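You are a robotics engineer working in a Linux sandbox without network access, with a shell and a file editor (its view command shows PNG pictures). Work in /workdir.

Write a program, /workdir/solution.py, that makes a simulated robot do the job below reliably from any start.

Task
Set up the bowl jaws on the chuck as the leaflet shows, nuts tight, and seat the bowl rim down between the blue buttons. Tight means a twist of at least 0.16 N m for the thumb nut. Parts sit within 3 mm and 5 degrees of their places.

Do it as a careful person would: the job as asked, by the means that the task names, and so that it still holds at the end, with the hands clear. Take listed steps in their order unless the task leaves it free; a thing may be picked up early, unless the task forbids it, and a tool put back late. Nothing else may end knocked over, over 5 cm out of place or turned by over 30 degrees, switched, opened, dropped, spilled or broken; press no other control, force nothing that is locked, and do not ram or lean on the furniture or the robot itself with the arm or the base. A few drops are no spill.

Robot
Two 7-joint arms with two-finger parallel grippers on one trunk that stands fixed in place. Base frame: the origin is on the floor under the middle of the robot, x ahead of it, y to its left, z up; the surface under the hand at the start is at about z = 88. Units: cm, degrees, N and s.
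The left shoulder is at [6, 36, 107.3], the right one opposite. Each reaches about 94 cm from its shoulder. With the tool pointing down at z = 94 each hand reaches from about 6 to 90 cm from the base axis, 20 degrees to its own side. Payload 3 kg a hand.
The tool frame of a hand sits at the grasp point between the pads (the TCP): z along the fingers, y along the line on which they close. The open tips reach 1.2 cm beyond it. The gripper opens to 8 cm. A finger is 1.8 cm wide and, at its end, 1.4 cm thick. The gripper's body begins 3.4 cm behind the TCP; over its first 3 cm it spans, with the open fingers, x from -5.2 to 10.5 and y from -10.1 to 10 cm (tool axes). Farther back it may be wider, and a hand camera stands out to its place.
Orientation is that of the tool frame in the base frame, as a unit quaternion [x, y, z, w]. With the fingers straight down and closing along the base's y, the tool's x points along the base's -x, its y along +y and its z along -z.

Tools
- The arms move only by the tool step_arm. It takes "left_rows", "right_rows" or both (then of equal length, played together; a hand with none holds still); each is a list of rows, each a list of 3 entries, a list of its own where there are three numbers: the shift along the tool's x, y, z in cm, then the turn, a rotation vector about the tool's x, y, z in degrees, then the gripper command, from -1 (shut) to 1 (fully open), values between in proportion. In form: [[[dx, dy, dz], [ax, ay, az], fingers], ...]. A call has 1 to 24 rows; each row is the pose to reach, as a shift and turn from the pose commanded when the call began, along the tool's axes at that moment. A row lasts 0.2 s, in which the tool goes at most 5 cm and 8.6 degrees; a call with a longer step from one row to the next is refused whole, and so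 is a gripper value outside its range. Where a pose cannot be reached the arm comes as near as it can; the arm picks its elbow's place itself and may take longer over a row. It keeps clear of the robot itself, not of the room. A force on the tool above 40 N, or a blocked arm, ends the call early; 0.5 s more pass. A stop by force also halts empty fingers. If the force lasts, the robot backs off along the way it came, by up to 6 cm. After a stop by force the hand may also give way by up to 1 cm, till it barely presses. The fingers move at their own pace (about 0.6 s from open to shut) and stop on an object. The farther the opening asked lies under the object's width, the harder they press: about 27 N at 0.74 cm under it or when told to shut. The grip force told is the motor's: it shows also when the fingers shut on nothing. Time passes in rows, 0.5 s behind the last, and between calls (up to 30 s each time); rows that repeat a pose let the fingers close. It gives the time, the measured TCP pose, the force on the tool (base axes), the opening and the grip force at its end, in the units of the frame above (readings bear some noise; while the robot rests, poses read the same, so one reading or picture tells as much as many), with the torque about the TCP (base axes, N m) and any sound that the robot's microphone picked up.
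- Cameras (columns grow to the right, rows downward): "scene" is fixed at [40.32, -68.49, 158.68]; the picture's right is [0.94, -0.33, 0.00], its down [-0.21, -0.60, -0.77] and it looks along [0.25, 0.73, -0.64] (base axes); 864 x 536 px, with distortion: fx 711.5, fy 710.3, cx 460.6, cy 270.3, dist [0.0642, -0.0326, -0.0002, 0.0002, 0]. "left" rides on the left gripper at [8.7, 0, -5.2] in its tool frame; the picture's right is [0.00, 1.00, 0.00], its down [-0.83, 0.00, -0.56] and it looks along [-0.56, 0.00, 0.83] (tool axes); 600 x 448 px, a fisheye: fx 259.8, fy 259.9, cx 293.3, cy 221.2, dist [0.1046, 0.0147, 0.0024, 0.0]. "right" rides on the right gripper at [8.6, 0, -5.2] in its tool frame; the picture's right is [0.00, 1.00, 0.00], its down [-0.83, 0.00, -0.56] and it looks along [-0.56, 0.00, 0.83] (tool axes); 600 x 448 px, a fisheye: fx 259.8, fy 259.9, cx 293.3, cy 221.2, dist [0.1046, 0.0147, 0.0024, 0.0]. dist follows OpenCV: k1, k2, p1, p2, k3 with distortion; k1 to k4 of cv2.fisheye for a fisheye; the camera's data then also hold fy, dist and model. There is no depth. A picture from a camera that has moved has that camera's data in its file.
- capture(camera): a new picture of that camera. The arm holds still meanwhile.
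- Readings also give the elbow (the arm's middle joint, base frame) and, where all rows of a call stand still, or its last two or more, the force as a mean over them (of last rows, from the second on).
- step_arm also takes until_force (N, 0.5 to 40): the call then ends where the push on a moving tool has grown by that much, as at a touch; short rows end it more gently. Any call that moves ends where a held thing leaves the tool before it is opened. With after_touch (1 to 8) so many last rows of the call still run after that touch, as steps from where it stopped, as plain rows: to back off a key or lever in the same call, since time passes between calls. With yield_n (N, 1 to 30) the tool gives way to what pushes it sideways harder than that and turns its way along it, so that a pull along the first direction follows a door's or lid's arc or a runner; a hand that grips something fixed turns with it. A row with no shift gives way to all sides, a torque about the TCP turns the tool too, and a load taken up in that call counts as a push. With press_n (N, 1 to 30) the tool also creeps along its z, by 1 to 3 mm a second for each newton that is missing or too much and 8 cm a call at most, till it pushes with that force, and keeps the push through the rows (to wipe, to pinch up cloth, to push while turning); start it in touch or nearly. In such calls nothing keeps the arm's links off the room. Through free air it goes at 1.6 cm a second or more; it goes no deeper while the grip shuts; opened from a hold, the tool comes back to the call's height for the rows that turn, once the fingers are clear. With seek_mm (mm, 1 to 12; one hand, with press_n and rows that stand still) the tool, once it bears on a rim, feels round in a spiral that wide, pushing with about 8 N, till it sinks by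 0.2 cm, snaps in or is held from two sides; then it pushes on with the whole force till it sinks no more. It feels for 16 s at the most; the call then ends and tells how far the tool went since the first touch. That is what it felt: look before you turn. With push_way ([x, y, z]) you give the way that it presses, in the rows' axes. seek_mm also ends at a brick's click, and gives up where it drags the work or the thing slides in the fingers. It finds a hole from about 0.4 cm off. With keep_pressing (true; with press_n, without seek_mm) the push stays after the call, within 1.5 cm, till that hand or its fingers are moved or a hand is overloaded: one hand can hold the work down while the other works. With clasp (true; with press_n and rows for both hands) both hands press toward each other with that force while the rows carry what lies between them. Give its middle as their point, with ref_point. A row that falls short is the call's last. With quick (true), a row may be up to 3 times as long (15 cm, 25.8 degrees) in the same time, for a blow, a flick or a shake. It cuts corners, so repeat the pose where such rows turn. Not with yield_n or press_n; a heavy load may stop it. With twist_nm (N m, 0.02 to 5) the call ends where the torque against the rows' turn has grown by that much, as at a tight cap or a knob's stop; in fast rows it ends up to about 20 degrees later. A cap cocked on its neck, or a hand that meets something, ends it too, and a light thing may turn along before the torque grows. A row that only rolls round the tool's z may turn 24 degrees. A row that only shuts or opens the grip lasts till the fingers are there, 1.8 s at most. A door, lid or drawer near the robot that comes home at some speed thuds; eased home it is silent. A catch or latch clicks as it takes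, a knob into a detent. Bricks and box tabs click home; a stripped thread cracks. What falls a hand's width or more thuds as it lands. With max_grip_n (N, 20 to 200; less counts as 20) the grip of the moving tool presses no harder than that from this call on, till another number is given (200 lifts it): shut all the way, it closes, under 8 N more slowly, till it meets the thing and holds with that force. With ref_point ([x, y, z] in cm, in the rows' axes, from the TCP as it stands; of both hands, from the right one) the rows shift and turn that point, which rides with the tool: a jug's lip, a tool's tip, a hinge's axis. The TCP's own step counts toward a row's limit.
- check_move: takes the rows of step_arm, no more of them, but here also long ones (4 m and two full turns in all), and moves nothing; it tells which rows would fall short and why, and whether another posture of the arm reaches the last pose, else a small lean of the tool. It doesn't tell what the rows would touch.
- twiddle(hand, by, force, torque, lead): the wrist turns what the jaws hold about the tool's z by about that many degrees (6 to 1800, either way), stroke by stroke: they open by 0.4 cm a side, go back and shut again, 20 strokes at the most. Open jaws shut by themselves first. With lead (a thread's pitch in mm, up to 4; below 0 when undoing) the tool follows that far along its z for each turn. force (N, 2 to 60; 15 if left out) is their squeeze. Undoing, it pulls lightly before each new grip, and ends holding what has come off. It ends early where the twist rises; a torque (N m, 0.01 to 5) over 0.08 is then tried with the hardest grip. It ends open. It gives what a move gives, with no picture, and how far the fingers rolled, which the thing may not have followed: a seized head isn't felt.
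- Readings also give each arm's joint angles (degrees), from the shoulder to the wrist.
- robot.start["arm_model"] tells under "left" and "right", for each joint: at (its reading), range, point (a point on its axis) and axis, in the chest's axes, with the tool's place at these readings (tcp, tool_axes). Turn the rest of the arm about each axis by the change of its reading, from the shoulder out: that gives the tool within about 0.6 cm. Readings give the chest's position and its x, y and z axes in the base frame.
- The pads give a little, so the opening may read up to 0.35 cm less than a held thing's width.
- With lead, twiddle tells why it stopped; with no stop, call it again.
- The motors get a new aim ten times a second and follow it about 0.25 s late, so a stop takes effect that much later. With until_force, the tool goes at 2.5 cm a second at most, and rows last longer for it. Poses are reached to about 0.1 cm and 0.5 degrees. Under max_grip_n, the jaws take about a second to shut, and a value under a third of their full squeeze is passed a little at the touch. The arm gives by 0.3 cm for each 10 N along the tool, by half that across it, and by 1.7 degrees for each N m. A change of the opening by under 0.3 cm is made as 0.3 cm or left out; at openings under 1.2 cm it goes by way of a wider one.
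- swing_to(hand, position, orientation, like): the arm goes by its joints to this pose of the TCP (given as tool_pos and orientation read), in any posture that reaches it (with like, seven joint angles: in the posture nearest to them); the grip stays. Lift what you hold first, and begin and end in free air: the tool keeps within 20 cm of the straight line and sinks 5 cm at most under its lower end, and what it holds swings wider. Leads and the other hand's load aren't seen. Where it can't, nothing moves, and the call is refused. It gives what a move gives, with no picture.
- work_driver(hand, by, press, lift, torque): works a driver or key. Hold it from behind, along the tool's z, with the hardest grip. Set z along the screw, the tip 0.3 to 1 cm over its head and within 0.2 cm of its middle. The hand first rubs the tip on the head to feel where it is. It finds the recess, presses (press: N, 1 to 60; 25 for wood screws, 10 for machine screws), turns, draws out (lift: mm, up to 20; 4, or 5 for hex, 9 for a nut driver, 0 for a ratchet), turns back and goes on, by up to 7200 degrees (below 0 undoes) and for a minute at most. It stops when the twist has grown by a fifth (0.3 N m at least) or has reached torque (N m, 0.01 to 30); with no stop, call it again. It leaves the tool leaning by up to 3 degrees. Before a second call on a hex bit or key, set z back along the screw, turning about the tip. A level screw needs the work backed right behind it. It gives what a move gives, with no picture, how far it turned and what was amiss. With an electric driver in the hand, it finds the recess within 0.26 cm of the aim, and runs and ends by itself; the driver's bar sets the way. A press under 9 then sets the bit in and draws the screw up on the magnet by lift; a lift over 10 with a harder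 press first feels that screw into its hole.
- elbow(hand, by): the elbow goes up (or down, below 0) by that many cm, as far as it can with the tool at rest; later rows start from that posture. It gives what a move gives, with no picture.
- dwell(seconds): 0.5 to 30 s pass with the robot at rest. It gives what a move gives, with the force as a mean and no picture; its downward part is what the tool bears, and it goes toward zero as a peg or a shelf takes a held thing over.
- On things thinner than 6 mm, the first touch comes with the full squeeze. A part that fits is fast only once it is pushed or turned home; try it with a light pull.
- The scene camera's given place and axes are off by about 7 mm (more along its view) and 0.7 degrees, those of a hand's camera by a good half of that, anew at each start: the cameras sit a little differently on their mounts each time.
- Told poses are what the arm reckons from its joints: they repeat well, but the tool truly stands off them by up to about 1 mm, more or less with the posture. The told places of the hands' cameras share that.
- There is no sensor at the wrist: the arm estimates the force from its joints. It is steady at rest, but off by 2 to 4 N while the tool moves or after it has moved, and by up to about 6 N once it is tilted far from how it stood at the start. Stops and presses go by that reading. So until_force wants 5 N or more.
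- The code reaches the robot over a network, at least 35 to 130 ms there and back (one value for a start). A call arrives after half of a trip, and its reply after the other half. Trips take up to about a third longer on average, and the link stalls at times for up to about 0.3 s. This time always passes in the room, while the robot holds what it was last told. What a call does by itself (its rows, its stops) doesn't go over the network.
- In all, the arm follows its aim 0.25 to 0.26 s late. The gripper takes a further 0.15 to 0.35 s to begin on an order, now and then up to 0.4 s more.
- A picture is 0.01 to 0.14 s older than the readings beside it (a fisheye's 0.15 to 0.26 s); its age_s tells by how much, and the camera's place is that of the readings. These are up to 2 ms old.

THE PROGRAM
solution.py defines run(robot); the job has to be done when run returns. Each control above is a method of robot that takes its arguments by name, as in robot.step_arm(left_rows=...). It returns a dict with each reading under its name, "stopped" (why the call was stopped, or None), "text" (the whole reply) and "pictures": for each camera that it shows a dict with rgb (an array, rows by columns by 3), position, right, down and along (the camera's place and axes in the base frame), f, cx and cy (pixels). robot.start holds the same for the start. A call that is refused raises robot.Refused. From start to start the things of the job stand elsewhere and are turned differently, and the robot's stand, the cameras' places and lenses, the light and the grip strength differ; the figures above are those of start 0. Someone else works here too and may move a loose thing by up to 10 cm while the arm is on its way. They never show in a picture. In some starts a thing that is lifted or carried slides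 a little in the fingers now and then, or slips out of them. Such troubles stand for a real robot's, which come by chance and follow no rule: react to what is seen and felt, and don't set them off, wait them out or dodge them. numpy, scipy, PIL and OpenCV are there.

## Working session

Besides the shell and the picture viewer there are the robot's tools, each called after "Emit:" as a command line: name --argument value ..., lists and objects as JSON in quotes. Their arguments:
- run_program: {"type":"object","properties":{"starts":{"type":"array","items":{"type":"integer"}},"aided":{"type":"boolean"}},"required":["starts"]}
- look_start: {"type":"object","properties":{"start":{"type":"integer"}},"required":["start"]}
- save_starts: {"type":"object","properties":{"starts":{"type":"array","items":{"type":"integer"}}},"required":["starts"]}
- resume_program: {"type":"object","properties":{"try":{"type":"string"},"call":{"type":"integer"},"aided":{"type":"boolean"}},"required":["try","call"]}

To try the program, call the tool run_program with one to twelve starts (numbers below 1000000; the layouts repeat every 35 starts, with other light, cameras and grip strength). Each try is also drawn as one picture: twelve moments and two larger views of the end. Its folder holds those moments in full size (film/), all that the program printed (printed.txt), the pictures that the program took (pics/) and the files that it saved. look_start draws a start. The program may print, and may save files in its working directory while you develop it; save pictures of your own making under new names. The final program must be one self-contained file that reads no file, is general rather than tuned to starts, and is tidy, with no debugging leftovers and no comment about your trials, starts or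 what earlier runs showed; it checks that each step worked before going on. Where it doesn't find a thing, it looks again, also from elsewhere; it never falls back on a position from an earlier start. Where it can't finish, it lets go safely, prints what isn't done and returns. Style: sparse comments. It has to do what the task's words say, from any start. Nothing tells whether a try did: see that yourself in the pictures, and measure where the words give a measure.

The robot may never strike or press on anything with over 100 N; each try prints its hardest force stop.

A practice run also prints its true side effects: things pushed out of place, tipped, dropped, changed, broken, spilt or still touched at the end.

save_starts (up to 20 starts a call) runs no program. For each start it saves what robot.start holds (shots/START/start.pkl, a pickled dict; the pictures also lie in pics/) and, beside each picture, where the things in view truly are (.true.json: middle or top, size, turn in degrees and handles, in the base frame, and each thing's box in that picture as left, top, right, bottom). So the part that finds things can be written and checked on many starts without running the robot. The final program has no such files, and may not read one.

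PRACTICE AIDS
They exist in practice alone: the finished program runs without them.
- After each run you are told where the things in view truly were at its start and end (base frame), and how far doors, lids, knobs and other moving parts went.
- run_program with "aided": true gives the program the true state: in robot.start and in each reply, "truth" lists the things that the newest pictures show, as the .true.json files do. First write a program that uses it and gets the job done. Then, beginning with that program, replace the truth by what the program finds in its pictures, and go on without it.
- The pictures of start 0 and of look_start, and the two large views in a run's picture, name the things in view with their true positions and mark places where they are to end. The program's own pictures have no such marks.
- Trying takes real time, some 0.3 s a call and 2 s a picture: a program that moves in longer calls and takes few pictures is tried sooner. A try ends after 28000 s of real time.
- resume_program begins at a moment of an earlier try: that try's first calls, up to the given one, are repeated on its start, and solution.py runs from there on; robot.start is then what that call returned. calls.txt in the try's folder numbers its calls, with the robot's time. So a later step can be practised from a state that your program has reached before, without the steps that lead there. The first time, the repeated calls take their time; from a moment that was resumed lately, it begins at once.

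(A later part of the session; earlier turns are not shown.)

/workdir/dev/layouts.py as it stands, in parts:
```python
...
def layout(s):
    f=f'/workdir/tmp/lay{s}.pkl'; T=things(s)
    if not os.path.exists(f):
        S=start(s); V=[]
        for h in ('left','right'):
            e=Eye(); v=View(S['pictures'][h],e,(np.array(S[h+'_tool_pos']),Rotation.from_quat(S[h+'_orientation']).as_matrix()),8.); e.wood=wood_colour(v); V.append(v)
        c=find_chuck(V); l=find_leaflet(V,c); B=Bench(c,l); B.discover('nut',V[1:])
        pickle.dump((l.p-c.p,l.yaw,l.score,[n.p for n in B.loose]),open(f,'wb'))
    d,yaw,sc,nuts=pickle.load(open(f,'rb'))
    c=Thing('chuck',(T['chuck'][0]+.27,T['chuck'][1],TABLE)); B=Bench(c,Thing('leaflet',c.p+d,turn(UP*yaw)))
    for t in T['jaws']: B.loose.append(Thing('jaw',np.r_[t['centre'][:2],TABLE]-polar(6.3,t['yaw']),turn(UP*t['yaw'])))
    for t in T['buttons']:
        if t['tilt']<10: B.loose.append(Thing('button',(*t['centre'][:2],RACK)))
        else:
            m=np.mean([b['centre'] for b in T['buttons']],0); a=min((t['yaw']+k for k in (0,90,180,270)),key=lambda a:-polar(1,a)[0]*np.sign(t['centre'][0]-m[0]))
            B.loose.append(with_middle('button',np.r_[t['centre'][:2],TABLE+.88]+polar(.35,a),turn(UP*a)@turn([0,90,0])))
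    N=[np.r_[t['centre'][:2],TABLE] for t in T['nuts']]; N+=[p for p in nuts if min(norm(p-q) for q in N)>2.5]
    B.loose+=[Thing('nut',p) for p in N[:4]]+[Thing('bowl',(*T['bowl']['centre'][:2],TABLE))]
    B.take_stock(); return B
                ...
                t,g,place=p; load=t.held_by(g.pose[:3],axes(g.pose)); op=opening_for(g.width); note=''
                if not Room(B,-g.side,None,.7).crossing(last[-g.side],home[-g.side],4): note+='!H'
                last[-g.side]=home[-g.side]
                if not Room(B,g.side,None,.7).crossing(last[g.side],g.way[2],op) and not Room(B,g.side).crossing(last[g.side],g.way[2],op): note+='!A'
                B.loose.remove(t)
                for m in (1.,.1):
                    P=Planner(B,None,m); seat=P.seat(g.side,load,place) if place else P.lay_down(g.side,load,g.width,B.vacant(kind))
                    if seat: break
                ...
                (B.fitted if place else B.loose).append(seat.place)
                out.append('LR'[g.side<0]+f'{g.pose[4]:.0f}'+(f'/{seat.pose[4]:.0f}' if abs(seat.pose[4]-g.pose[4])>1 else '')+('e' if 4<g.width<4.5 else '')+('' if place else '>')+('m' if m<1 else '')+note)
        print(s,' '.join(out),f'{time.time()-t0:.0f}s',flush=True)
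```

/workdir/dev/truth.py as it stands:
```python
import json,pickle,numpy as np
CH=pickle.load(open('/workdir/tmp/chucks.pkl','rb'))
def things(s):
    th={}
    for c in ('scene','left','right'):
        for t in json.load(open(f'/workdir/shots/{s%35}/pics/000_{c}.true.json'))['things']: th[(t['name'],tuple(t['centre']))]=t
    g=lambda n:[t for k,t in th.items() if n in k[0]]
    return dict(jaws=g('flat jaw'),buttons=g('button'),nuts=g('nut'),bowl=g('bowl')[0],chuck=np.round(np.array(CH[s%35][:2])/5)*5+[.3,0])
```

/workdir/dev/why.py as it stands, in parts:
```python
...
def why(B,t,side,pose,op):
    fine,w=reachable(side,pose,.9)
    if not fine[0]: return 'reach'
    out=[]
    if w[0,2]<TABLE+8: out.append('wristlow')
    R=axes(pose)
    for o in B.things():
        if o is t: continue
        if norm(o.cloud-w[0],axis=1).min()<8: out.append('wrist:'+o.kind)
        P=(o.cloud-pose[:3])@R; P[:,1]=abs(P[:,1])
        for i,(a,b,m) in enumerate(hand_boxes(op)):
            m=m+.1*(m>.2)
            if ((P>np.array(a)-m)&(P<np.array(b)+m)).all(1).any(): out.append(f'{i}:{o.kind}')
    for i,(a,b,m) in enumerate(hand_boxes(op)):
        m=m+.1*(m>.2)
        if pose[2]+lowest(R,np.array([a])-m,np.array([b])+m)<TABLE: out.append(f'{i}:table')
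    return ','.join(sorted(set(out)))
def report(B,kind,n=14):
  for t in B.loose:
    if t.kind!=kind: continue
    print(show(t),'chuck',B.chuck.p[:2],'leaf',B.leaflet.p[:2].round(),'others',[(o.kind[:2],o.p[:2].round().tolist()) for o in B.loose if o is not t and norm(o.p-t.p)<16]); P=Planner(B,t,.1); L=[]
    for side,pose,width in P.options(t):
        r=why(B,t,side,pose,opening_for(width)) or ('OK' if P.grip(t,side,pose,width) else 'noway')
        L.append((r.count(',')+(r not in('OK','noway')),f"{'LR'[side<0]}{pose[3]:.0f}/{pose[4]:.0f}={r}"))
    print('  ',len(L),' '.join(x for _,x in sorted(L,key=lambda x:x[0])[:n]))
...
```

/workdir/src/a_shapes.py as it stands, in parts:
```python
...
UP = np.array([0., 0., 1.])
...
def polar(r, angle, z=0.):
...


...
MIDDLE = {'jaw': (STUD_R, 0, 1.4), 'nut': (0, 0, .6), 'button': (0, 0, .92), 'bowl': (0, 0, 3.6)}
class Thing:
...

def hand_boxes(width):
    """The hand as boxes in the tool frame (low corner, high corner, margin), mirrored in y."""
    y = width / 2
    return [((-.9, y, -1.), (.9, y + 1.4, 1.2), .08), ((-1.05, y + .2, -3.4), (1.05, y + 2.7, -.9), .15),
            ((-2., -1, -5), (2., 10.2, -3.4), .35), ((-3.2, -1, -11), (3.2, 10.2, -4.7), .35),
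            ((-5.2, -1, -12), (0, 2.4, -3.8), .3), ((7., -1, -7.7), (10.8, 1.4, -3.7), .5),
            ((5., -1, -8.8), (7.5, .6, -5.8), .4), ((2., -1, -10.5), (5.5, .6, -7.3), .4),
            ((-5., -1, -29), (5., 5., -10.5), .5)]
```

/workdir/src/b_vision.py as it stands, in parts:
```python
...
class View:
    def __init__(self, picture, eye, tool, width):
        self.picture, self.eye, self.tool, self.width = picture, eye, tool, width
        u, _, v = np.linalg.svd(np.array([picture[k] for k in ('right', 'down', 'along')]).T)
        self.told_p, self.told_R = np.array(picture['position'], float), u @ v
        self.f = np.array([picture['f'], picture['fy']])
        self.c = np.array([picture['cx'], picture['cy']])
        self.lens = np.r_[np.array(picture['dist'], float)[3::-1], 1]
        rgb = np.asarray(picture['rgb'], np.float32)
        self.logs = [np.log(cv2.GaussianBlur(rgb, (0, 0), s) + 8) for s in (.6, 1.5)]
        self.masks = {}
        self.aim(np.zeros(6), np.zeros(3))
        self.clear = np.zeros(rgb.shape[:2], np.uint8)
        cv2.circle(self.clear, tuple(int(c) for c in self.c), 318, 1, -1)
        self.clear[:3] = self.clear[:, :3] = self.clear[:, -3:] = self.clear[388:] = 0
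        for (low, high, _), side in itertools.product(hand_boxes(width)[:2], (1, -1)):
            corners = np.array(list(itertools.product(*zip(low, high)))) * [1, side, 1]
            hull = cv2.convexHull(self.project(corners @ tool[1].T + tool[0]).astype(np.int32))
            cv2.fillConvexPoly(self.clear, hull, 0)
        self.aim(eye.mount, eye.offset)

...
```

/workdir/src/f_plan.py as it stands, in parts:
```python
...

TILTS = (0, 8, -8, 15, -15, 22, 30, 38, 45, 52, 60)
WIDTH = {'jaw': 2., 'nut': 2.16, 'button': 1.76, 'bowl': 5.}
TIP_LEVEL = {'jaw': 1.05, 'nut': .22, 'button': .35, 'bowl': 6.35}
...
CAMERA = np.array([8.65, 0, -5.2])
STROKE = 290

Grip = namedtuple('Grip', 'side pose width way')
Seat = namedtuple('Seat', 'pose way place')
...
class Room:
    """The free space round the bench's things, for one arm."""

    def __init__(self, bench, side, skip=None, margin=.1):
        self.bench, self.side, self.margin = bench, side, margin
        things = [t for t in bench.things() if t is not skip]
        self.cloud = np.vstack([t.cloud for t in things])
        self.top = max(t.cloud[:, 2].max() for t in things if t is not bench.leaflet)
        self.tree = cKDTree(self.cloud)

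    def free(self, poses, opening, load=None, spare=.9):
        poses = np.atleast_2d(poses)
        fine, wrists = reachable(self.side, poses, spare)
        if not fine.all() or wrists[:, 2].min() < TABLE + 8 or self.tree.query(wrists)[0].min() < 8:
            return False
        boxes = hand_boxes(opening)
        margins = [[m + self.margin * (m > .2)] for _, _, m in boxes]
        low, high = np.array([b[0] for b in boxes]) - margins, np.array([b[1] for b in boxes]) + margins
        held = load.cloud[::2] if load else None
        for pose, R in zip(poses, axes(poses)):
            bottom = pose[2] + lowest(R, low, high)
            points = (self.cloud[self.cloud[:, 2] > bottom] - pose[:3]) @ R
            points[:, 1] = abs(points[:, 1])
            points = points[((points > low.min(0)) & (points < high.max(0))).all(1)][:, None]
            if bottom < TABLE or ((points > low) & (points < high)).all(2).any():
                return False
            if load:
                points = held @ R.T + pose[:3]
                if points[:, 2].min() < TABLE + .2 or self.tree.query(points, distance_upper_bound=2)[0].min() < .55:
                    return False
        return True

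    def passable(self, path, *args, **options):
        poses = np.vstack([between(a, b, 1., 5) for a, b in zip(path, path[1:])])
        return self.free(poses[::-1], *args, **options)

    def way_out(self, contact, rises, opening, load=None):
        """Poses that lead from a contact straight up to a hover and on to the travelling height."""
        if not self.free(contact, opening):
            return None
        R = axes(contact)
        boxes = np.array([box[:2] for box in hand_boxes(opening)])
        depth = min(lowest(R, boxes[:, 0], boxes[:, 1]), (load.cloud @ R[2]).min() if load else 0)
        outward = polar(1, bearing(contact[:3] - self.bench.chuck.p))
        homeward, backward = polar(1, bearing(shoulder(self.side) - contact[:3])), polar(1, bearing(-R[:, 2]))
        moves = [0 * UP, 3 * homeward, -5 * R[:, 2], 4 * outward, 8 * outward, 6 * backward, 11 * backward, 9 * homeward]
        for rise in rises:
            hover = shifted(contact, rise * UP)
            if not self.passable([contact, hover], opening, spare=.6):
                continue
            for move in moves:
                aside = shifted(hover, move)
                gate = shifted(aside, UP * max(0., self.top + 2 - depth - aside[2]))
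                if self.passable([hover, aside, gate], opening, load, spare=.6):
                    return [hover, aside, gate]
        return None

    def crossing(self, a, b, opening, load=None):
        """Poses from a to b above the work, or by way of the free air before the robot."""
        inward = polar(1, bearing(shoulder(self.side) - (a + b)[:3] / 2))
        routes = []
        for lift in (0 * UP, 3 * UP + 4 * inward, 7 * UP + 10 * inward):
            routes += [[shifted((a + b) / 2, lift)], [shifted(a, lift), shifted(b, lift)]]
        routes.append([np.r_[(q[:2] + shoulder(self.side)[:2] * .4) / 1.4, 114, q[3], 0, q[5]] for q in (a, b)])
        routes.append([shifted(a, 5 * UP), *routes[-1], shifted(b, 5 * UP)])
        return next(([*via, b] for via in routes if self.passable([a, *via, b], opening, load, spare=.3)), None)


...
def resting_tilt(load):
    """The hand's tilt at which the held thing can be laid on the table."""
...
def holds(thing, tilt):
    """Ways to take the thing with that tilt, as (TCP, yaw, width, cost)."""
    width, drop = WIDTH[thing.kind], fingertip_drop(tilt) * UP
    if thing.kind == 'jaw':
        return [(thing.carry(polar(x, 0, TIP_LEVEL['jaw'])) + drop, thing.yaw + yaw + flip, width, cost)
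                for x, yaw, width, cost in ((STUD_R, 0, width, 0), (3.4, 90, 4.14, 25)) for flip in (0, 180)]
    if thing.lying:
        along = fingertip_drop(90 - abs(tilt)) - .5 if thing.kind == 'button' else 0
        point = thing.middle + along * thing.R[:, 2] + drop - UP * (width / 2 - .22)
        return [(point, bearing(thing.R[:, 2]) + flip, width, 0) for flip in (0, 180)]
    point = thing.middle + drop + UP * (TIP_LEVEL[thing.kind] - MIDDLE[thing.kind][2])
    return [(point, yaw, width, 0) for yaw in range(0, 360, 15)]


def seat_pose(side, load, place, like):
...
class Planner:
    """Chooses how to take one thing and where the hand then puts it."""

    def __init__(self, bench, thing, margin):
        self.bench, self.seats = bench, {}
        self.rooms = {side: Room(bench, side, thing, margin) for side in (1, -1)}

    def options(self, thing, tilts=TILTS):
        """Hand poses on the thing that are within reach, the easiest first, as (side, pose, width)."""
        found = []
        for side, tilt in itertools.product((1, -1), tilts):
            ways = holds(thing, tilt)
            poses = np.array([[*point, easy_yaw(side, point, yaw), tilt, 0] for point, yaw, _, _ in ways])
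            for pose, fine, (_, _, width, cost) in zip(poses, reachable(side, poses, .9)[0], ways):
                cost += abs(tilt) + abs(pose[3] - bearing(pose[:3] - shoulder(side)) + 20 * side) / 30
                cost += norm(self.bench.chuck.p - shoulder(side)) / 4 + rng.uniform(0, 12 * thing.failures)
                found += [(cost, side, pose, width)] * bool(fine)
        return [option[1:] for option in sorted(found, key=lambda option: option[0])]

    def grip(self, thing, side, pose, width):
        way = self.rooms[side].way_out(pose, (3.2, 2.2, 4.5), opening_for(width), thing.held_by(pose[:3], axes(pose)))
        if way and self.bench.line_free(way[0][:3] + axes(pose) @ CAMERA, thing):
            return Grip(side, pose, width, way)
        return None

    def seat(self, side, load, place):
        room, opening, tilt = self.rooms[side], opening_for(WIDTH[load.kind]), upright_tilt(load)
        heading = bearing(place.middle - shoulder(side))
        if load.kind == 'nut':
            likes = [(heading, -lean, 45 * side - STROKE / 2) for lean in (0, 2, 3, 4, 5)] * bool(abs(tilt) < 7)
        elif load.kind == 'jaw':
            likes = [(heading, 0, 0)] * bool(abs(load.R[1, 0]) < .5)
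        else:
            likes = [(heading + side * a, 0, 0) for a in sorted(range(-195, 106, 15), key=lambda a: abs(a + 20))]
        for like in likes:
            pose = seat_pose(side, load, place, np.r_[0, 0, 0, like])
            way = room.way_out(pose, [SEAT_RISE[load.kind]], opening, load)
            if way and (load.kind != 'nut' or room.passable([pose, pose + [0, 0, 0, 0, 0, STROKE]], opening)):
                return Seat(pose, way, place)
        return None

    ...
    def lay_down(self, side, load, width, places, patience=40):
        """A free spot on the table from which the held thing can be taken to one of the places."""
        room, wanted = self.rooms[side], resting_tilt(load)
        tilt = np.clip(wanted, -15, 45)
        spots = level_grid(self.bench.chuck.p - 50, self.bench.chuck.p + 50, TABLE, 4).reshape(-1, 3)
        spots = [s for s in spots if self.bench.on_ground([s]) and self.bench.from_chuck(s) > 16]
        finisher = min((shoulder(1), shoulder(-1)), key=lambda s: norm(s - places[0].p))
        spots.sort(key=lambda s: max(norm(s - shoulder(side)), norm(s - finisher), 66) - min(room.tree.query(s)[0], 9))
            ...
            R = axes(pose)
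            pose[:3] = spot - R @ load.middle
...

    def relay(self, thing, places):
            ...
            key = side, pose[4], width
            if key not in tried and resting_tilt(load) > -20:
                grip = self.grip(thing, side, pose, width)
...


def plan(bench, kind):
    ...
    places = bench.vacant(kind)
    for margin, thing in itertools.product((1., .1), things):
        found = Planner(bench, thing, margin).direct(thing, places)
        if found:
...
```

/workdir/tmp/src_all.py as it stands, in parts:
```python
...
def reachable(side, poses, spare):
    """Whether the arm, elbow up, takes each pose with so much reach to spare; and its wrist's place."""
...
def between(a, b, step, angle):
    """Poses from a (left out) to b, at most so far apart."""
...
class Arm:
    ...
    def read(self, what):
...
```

View /workdir/tmp/s.png

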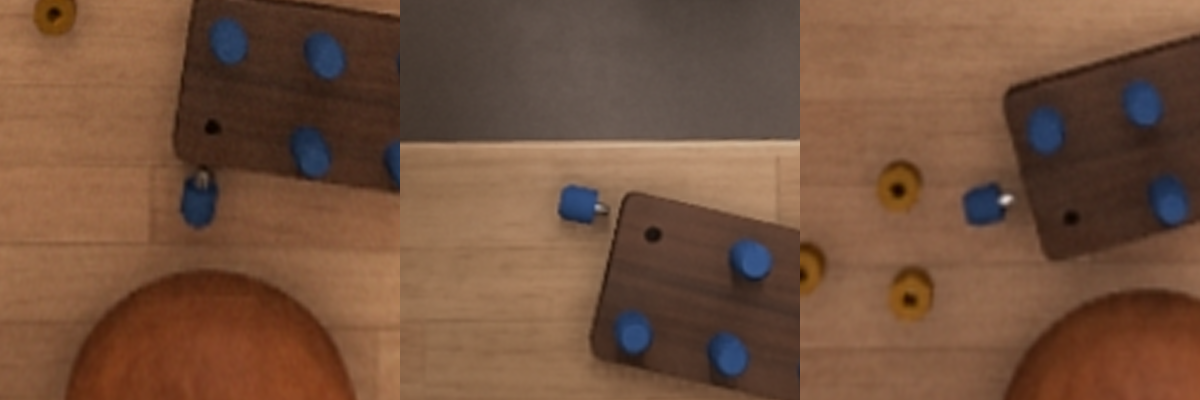

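```bash
cd /workdir && rm tmp/fail*; python - <<'E'
s=open('src/a_shapes.py').read()
i=s.index('def hand_boxes')
s=s[:i]+'''def hand_boxes(width):
    """The hand as boxes in the tool frame, mirrored in y: fingers, body, side block, camera and wrist."""
    y = width / 2
    return np.array([
        [(-.9, y, -1), (.9, y + 1.4, 1.2)], [(-1.05, y + .2, -3.6), (1.05, y + 2.6, -.9)],
        [(-2.05, -1, -5.2), (2.05, 10.3, -3.6)], [(-2.55, -1, -7.5), (2.55, 10.3, -5.2)],
        [(-3.15, -1, -15), (3.15, 10.3, -7.5)], [(-5.2, -1, -8.7), (-2.5, 1.6, -4.7)],
        [(8.6, -1, -5.8), (9.75, 1.3, -5.2)], [(7.8, -1, -6.4), (10.2, 1.3, -5.8)],
        [(7.1, -1, -8.9), (10.75, 1.3, -6.4)], [(5, -1, -9.4), (8, .5, -7.6)], [(2.5, -1, -10.3), (5.2, .5, -8.5)],
        [(-4.6, -1, -30), (4.6, 4.6, -10.7)]])
'''
open('src/a_shapes.py','w').write(s)
s=open('src/b_vision.py').read()
s=s.replace("for (low, high, _), side in","for (low, high), side in")
open('src/b_vision.py','w').write(s)

s=open('src/f_plan.py').read()
s=s.replace("TILTS = (0, 8, -8, 15, -15, 22, 30, 38, 45, 52, 60)","TILTS = (0, 8, -8, 15, -15, 22, -22, 28, -28, 34, -32, -35, -38, 40, 45, 50, 55)")
s=s.replace("STROKE = 290\n","STROKE = 290\nCLEARANCES = (1.2, .6, .25)\n")
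s=s.replace('''    def __init__(self, bench, side, skip=None, margin=.1):
        self.bench, self.side, self.margin = bench, side, margin
''','''    def __init__(self, bench, side, clearance, skip=None):
        self.bench, self.side, self.clearance = bench, side, clearance
''')
s=s.replace('''load=None, spare=.9):
        poses = np.atleast_2d(poses)
        fine, wrists = reachable(self.side, poses, spare)
''','''load=None):
        poses = np.atleast_2d(poses)
        fine, wrists = reachable(self.side, poses, .2 + .7 * self.clearance)
''')
s=s.replace('''        margins = [[m + self.margin * (m > .2)] for _, _, m in boxes]
        low, high = np.array([b[0] for b in boxes]) - margins, np.array([b[1] for b in boxes]) + margins
''','''        margins = np.c_[[.08, .15] + [self.clearance] * (len(boxes) - 2)]
        low, high = boxes[:, 0] - margins, boxes[:, 1] + margins
''')
s=s.replace('''    def passable(self, path, *args, **options):
        poses = np.vstack([between(a, b, 1., 5) for a, b in zip(path, path[1:])])
        return self.free(poses[::-1], *args, **options)
''','''    def passable(self, path, opening, load=None):
        return self.free(np.vstack([between(a, b, 1., 5) for a, b in zip(path, path[1:])])[::-1], opening, load)
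''')
s=s.replace("        boxes = np.array([box[:2] for box in hand_boxes(opening)])\n","        boxes = hand_boxes(opening)\n")
s=s.replace(", spare=.6)",")").replace(", spare=.3)",")")
s=s.replace('''            for move in moves:
''','''            for move in moves if rise >= 2 else moves[-3:]:
''')
s=s.replace("moves = [0 * UP, 3 * homeward, -5 * R[:, 2], 4 * outward, 8 * outward, 6 * backward, 11 * backward, 9 * homeward]",
"moves = [0 * UP, 3 * homeward, 9 * homeward, 4 * outward, 8 * outward, -5 * R[:, 2], 6 * backward, 11 * backward]")
s=s.replace("(3.2, 2.2, 4.5)","(3.2, 2.2, 4.5, 1.35)")
s=s.replace('''    point = thing.middle + drop + UP * (TIP_LEVEL[thing.kind] - MIDDLE[thing.kind][2])
    return [(point, yaw, width, 0) for yaw in range(0, 360, 15)]
''','''    point = thing.middle + drop + UP * (TIP_LEVEL[thing.kind] - MIDDLE[thing.kind][2])
    return [(point + polar(short * np.sign(tilt), yaw), yaw, width, 40 * short)
            for short in (0, .5)[:1 + (abs(tilt) > 25)] for yaw in range(0, 360, 10)]
''')
s=s.replace('''    def __init__(self, bench, thing, margin):
        self.bench, self.seats = bench, {}
        self.rooms = {side: Room(bench, side, thing, margin) for side in (1, -1)}
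''','''    def __init__(self, bench, clearance, thing=None):
        self.bench, self.seats = bench, {}
        self.rooms = {side: Room(bench, side, clearance, thing) for side in (1, -1)}
''')
s=s.replace("reachable(side, poses, .9)[0]","reachable(side, poses, 0)[0]")
s=s.replace("for lean in (0, 2, 3, 4, 5)]","for lean in range(7)]")
s=s.replace("np.clip(wanted, -15, 45)","np.clip(wanted, -38, 45)").replace("if key not in tried and resting_tilt(load) > -20:","if key not in tried:")
s=s.replace("for margin, thing in itertools.product((1., .1), things)","for clearance, thing in itertools.product(CLEARANCES, things)").replace("Planner(bench, thing, margin)","Planner(bench, clearance, thing)")
open('src/f_plan.py','w').write(s)

s=open('dev/layouts.py').read()
import re
s=re.sub(r"m=np.mean\(\[b\['centre'\].*","a=t['yaw']+90",s)
s=s.replace("Room(B,-g.side,None,.7)","Room(B,-g.side,.25)").replace("if not Room(B,g.side,None,.7).crossing(last[g.side],g.way[2],op) and not Room(B,g.side).crossing","if not Room(B,g.side,.25).crossing").replace("Room(B,g.side).","Room(B,g.side,.25).").replace("for m in (1.,.1)","for m in CLEARANCES").replace("Planner(B,None,m)","Planner(B,m)").replace("('m' if m<1 else '')","('m'*CLEARANCES.index(m))")
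s=s.replace("    B.loose+=[Thing('nut',p)","    N=[p+[.5,-.25,0] if p[0]>89 else p for p in N]\n    B.loose+=[Thing('nut',p)")
open('dev/layouts.py','w').write(s)
s=open('dev/why.py').read()
s=s.replace("for i,(a,b,m) in enumerate(hand_boxes(op)):","for i,(a,b) in enumerate(hand_boxes(op)):").replace("m=m+.1*(m>.2)","m=[.08,.15,.25][min(i,2)]").replace("reachable(side,pose,.9)","reachable(side,pose,.375)").replace("Planner(B,t,.1)","Planner(B,.25,t)")
open('dev/why.py','w').write(s)
E
cat > dev/all.sh <<'E'
cd /workdir; rm -f tmp/fail*
(python dev/layouts.py $(seq 0 2 34) > tmp/l0.txt 2>&1 &  python dev/layouts.py $(seq 1 2 34) > tmp/l1.txt 2>&1; wait); sort -n tmp/l0.txt tmp/l1.txt | cut -c1-200 > tmp/l.txt
E
sh dev/all.sh; cat tmp/l.txt; python dev/why.py $(ls tmp/fail* | sed 's/tmp.fail//;s/.pkl//') | cut -c1-320
```

```text
0 | L0 L0 L0 L0 | R0 R0 R0> L0 R-22> L0 | L0 L0 L0 L-8 L0 R0 L0 R-15 | R-15 3s
1 | R0 L-8 L-15e> R0 L34e> L0 | R0 R0 R0 R0 | R8 R8 R0 R0 R0 R0 R0 R0 | R0 2s
2 | L0 L-15 L0 L0 | L0 R0 R0 R0> L0 | L0 L0 L0 L-8 L22 L28 R0/-90mm FAIL[array([63.,  1., 90.])] | R-15 57s
3 | L0 L0 L0 L-22e> L0 | R0 R0 R0> L0 R0> L0 | L0 L0 L0 L8 L0 R-8 L-15 L40 | R-15 6s
4 | L0 L0 L0 L34 | R0/-3 R0 R0 R-15> L0 | L-15 L-22 L-8 L-15 L0 R0 L0 R0 | R-8 3s
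5 | L0 L0 L0 L-28e> L-15 | R0/-3 R0 R0 R0> L0 | L0 L0 L0 L-8 L0 R0 R-8 L34 | R-8 4s
6 | L-8 L0 L-8e> L-8 L-22e> L0 | R0/-2 R0 R0> L0 FAIL[array([ 84., -33.,  88.])] | L-15 L-28 L-8 L-22 L0 R8 R0 L22 | R-15 40s
7 | L0 L0 L0 L-8 | R0/-3 R0 R0 R-22> L0 | L0 L-8 L0 L-8 L0 R-8 R0 L34 | R-8 3s
8 | L0 L0 L0 L-8 | L0 R0 R0 R0> L0 | L0 L0 L8 L0 L0 L-22 L28 L-38 | L-15 13s
9 | L0 L0 L0 L22 | R0/-3 R0 R0 R-32>m L0 | R-22/68 L-8 L0 L-8 L0 R0 R-8 L28 | R8 5s
10 | L0 L0 L0 L-8e> L0 | L0 R0 R0 R0> L0 | L0 L0 L8 L0 R-8 L34 L40 FAIL[array([62.,  4., 90.])] | R-15 24s
11 | L22 R-8 L0 L-22e> R-8 | R0 R0 R0 FAIL[array([ 82., -38.,  88.])] | R15 R22 R0 R15 R0 R0 R0 R0 | R-8 26s
12 | L0 L0 L0 L0 | R0/-3 R0 R0 R0> L0 | L0 L-8 L0 L-8 L0 R0 L0 R0 | R8 2s
13 | L0 L0 L0 L0 | R0/-3 R0 R0 R0> L0 | L0 L-8 L0 L-8 L0 R0 R0 R-8 | R-8 2s
14 | L0 L0 L0 L-22e> L0 | R0/-3 R0 R0 R0> L0 | L0 L-8 L0 L-8 R0 R0 L22 L40 | R8 5s
15 | L0 L0 L-28e> L0 L-32e> L0 | L-22> L0 L-15> L0 R-28> L0 R-28> L0 | L0 L-8 L0 L-15 L0 L22 L22 L-38 | L-28 35s
16 | L-8 L0 L0 L-15e> L0 | R0 R0 R0 R-32>m L0 | L-15 R15 L0 R8 R0 R0 R0 L22 | R0 4s
17 | L0 L0 L-15e> L0 L-32e> L0 | R0/-3 R0 R0 | L0 L-8 L0 L-8 L0 R0 R0 L22 | R-8 3s
18 | L0 L0 L0 L-15 | L0 R0/-5 R0/-3 R-32>m L0 | L0 L0 L0 L0 L0 L0 L0 L0 | L-15 3s
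19 | L0 L0 L0 L-28e> L0 | L0 R0/-3 R0 R0 | L0 L0 L0 L-8 R0 R-15 L34 R-32 | R8 12s
20 | L0 L0 L0 L-22e> L0 | R0/-3 R0 R0 FAIL[array([ 96., -29.,  88.])] | L-8 L-15 L0 L-8 L0 R0 L0 R0 | R-8 2s
21 | L-8 R0 L-15e> R0 L-28e> R0 | R0 R0 R0 R0 | R8 R8 R0 R0 R0 R0 R-8 L40 | R0 4s
22 | L-8 L0 L0 L0 | R0 R0 R0 R0 | L0 L-8 R0 R8 R0 L22 L28 FAIL[array([62., -8., 90.])] | R0 22s
23 | R0 L-8 L0 L-28e> R0 | R0 R0 R0 R-8> R0 | R8 R8 R0 R0 R-8 R50 L40 FAIL[array([ 63., -13.,  90.])] | R0 24s
24 | L-8 L0 L0 L-22e> L0 | R0 R0 R0 R0 | L-8 R15 L0 R8 R0 R0 R-8 L34 | R0 4s
25 | L0 L0 L8 L-8e> L0 | R0/-3 R0 R0 R-15> L0 | L0 L-15 L0 L-8 L0 R0 R-8 L34 | R8 6s
26 | L0 L0 L0 L-15e> L0 | R0/-3 R0 R0 R0> L0 | L-8 L-15 L0 L-8 L0 R0 L0 R0 | R-8 3s
27 | L0 L0 L0 L-8e> L0 | R0/-5 R0/-3 R-28> L0 FAIL[array([ 95., -19.,  88.])] | L0 L0 L0 L0 L0 L0 L0 L-8 | L-8 11s
28 | L-8 L0 L0 L-15e> L0 | R0 R0 R0 R0 | L-8 L-15 L0 R8 R0 R0 R0 R-8 | R0 2s
29 | L0 L0 L0 L-8 | R0/-3 R0 R0 R-28> L0 | L0 L-8 L0 L8 R0 R-15 L28 L55 | R-8 13s
30 | L0 L0 L0 L22 | R0/-5 R0/-3 R0> L0 R0> L0 | L0 L0 L0 L0 L0 L0 L0 L22 | R-22 3s
31 | L0 L0 L0 L-28e> L0 | R0/-3 R0 R0 R-22> L0 | R34/-56 L-8 L0 L-8 L0 R0 R0 R-15 | R8 4s
32 | L0 L0 L0 L0 | R0 R0 R0> L0 R0> L0 | L0 L0 L0 L-8 L0 R0 L0 R-15 | R-15 4s
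33 | L0 L0 L0 L-22e> L0 | R0/-3 R0 R0 R-15> L0 | L-15 L-22 L0 L-8 L0 R0 L0 L0 | R-8 5s
34 | L0 L0 L-15e> L0 L-15e> L0 | R0 R0 R0> L0 R-15> L0 | L0 L-8 L0 L-8 L0 L0 L0 R0 | R-15 4s
10button
button p=[61.9  3.6 89.5] yaw=0.0 lean=0.0 s=0.00 chuck [70.57 10.  ] leaf [87.  1.] others []
   1319 L-130/40=noway L-140/40=noway L-150/40=noway L-160/40=noway L-120/45=noway L-130/45=noway L-140/45=noway L-150/45=noway L-160/45=noway L-120/50=noway L-130/50=noway L-140/50=noway L-150/50=noway L-160/50=noway
11nut
nut p=[ 81.5 -37.8  88. ] yaw=0.0 lean=0.0 s=0.00 chuck [75.57 -5.  ] leaf [ 93. -21.] others [('bu', [68.0, -35.0]), ('bo', [81.0, -26.0])]
   489 R50/0=OK R60/0=OK R70/0=OK R80/0=OK R-50/0=OK R90/0=OK R-60/0=OK R100/0=OK R110/0=OK R120/0=OK R130/0=OK R-110/0=OK R40/-8=OK R50/8=OK
20nut
nut p=[ 95.6  -29.03  88.  ] yaw=0.0 lean=0.0 s=0.00 chuck [70.57  5.  ] leaf [87. -1.] others []
   69 R20/-32=reach R10/-32=reach R0/-32=reach R-10/-32=reach R30/-35=reach R-10/-35=4:leaflet R-20/-35=reach R170/34=4:leaflet R150/40=reach R170/40=4:leaflet R170/45=4:leaflet R-10/-32=4:leaflet R160/50=4:leaflet R-10/-35=4:leaflet
22button
button p=[62.5 -8.5 89.5] yaw=0.0 lean=0.0 s=0.00 chuck [70.57  0.  ] leaf [88. -7.] others []
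   1267 L-120/28=noway L-130/28=noway L-140/28=noway L-120/34=noway L-130/34=noway L-140/34=noway L-150/34=noway L-110/40=noway L-120/40=noway L-130/40=noway L-140/40=noway L-150/40=noway L-160/40=noway L-120/45=noway
23button
button p=[ 63.2 -12.8  89.5] yaw=0.0 lean=0.0 s=0.00 chuck [70.57 -5.  ] leaf [ 87. -16.] others [('bo', [76.0, -21.0])]
   1224 L-120/40=noway L-130/40=noway L-140/40=noway L-120/45=noway L-130/45=noway L-140/45=noway L-150/45=noway L-130/50=noway L-140/50=noway L-150/50=noway L-160/50=noway L-120/34=noway L-130/34=noway L-140/34=noway
27nut
nut p=[ 94.52 -18.6   88.  ] yaw=0.0 lean=0.0 s=0.00 chuck [70.57 15.  ] leaf [87.  7.] others []
   57 R10/-32=reach R30/-35=reach R180/34=reach R200/34=reach R180/45=3:leaflet R30/-32=reach R0/-32=reach R40/-38=reach R170/34=reach R150/55=reach R-20/-38=reach R160/40=reach R150/50=reach R20/-35=2:leaflet,3:leaflet
2button
button p=[63.3  0.6 89.5] yaw=0.0 lean=0.0 s=0.00 chuck [70.57 10.  ] leaf [87. -2.] others []
   1310 L-110/28=noway L-120/28=noway L-130/28=noway L-140/28=noway L-110/34=noway L-120/34=noway L-130/34=noway L-140/34=noway L-150/34=noway R210/34=noway L-100/40=noway L-110/40=noway L-120/40=noway L-130/40=noway
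6nut
nut p=[ 84.2 -32.6  88. ] yaw=0.0 lean=0.0 s=0.00 chuck [75.57  5.  ] leaf [94. -3.] others []
   450 R20/0=OK R30/0=OK R10/0=OK R40/0=OK R0/0=OK R50/0=OK R-10/0=OK R60/0=OK R-20/0=OK R70/0=OK R-30/0=OK R80/0=OK R-40/0=OK R90/0=OK
```

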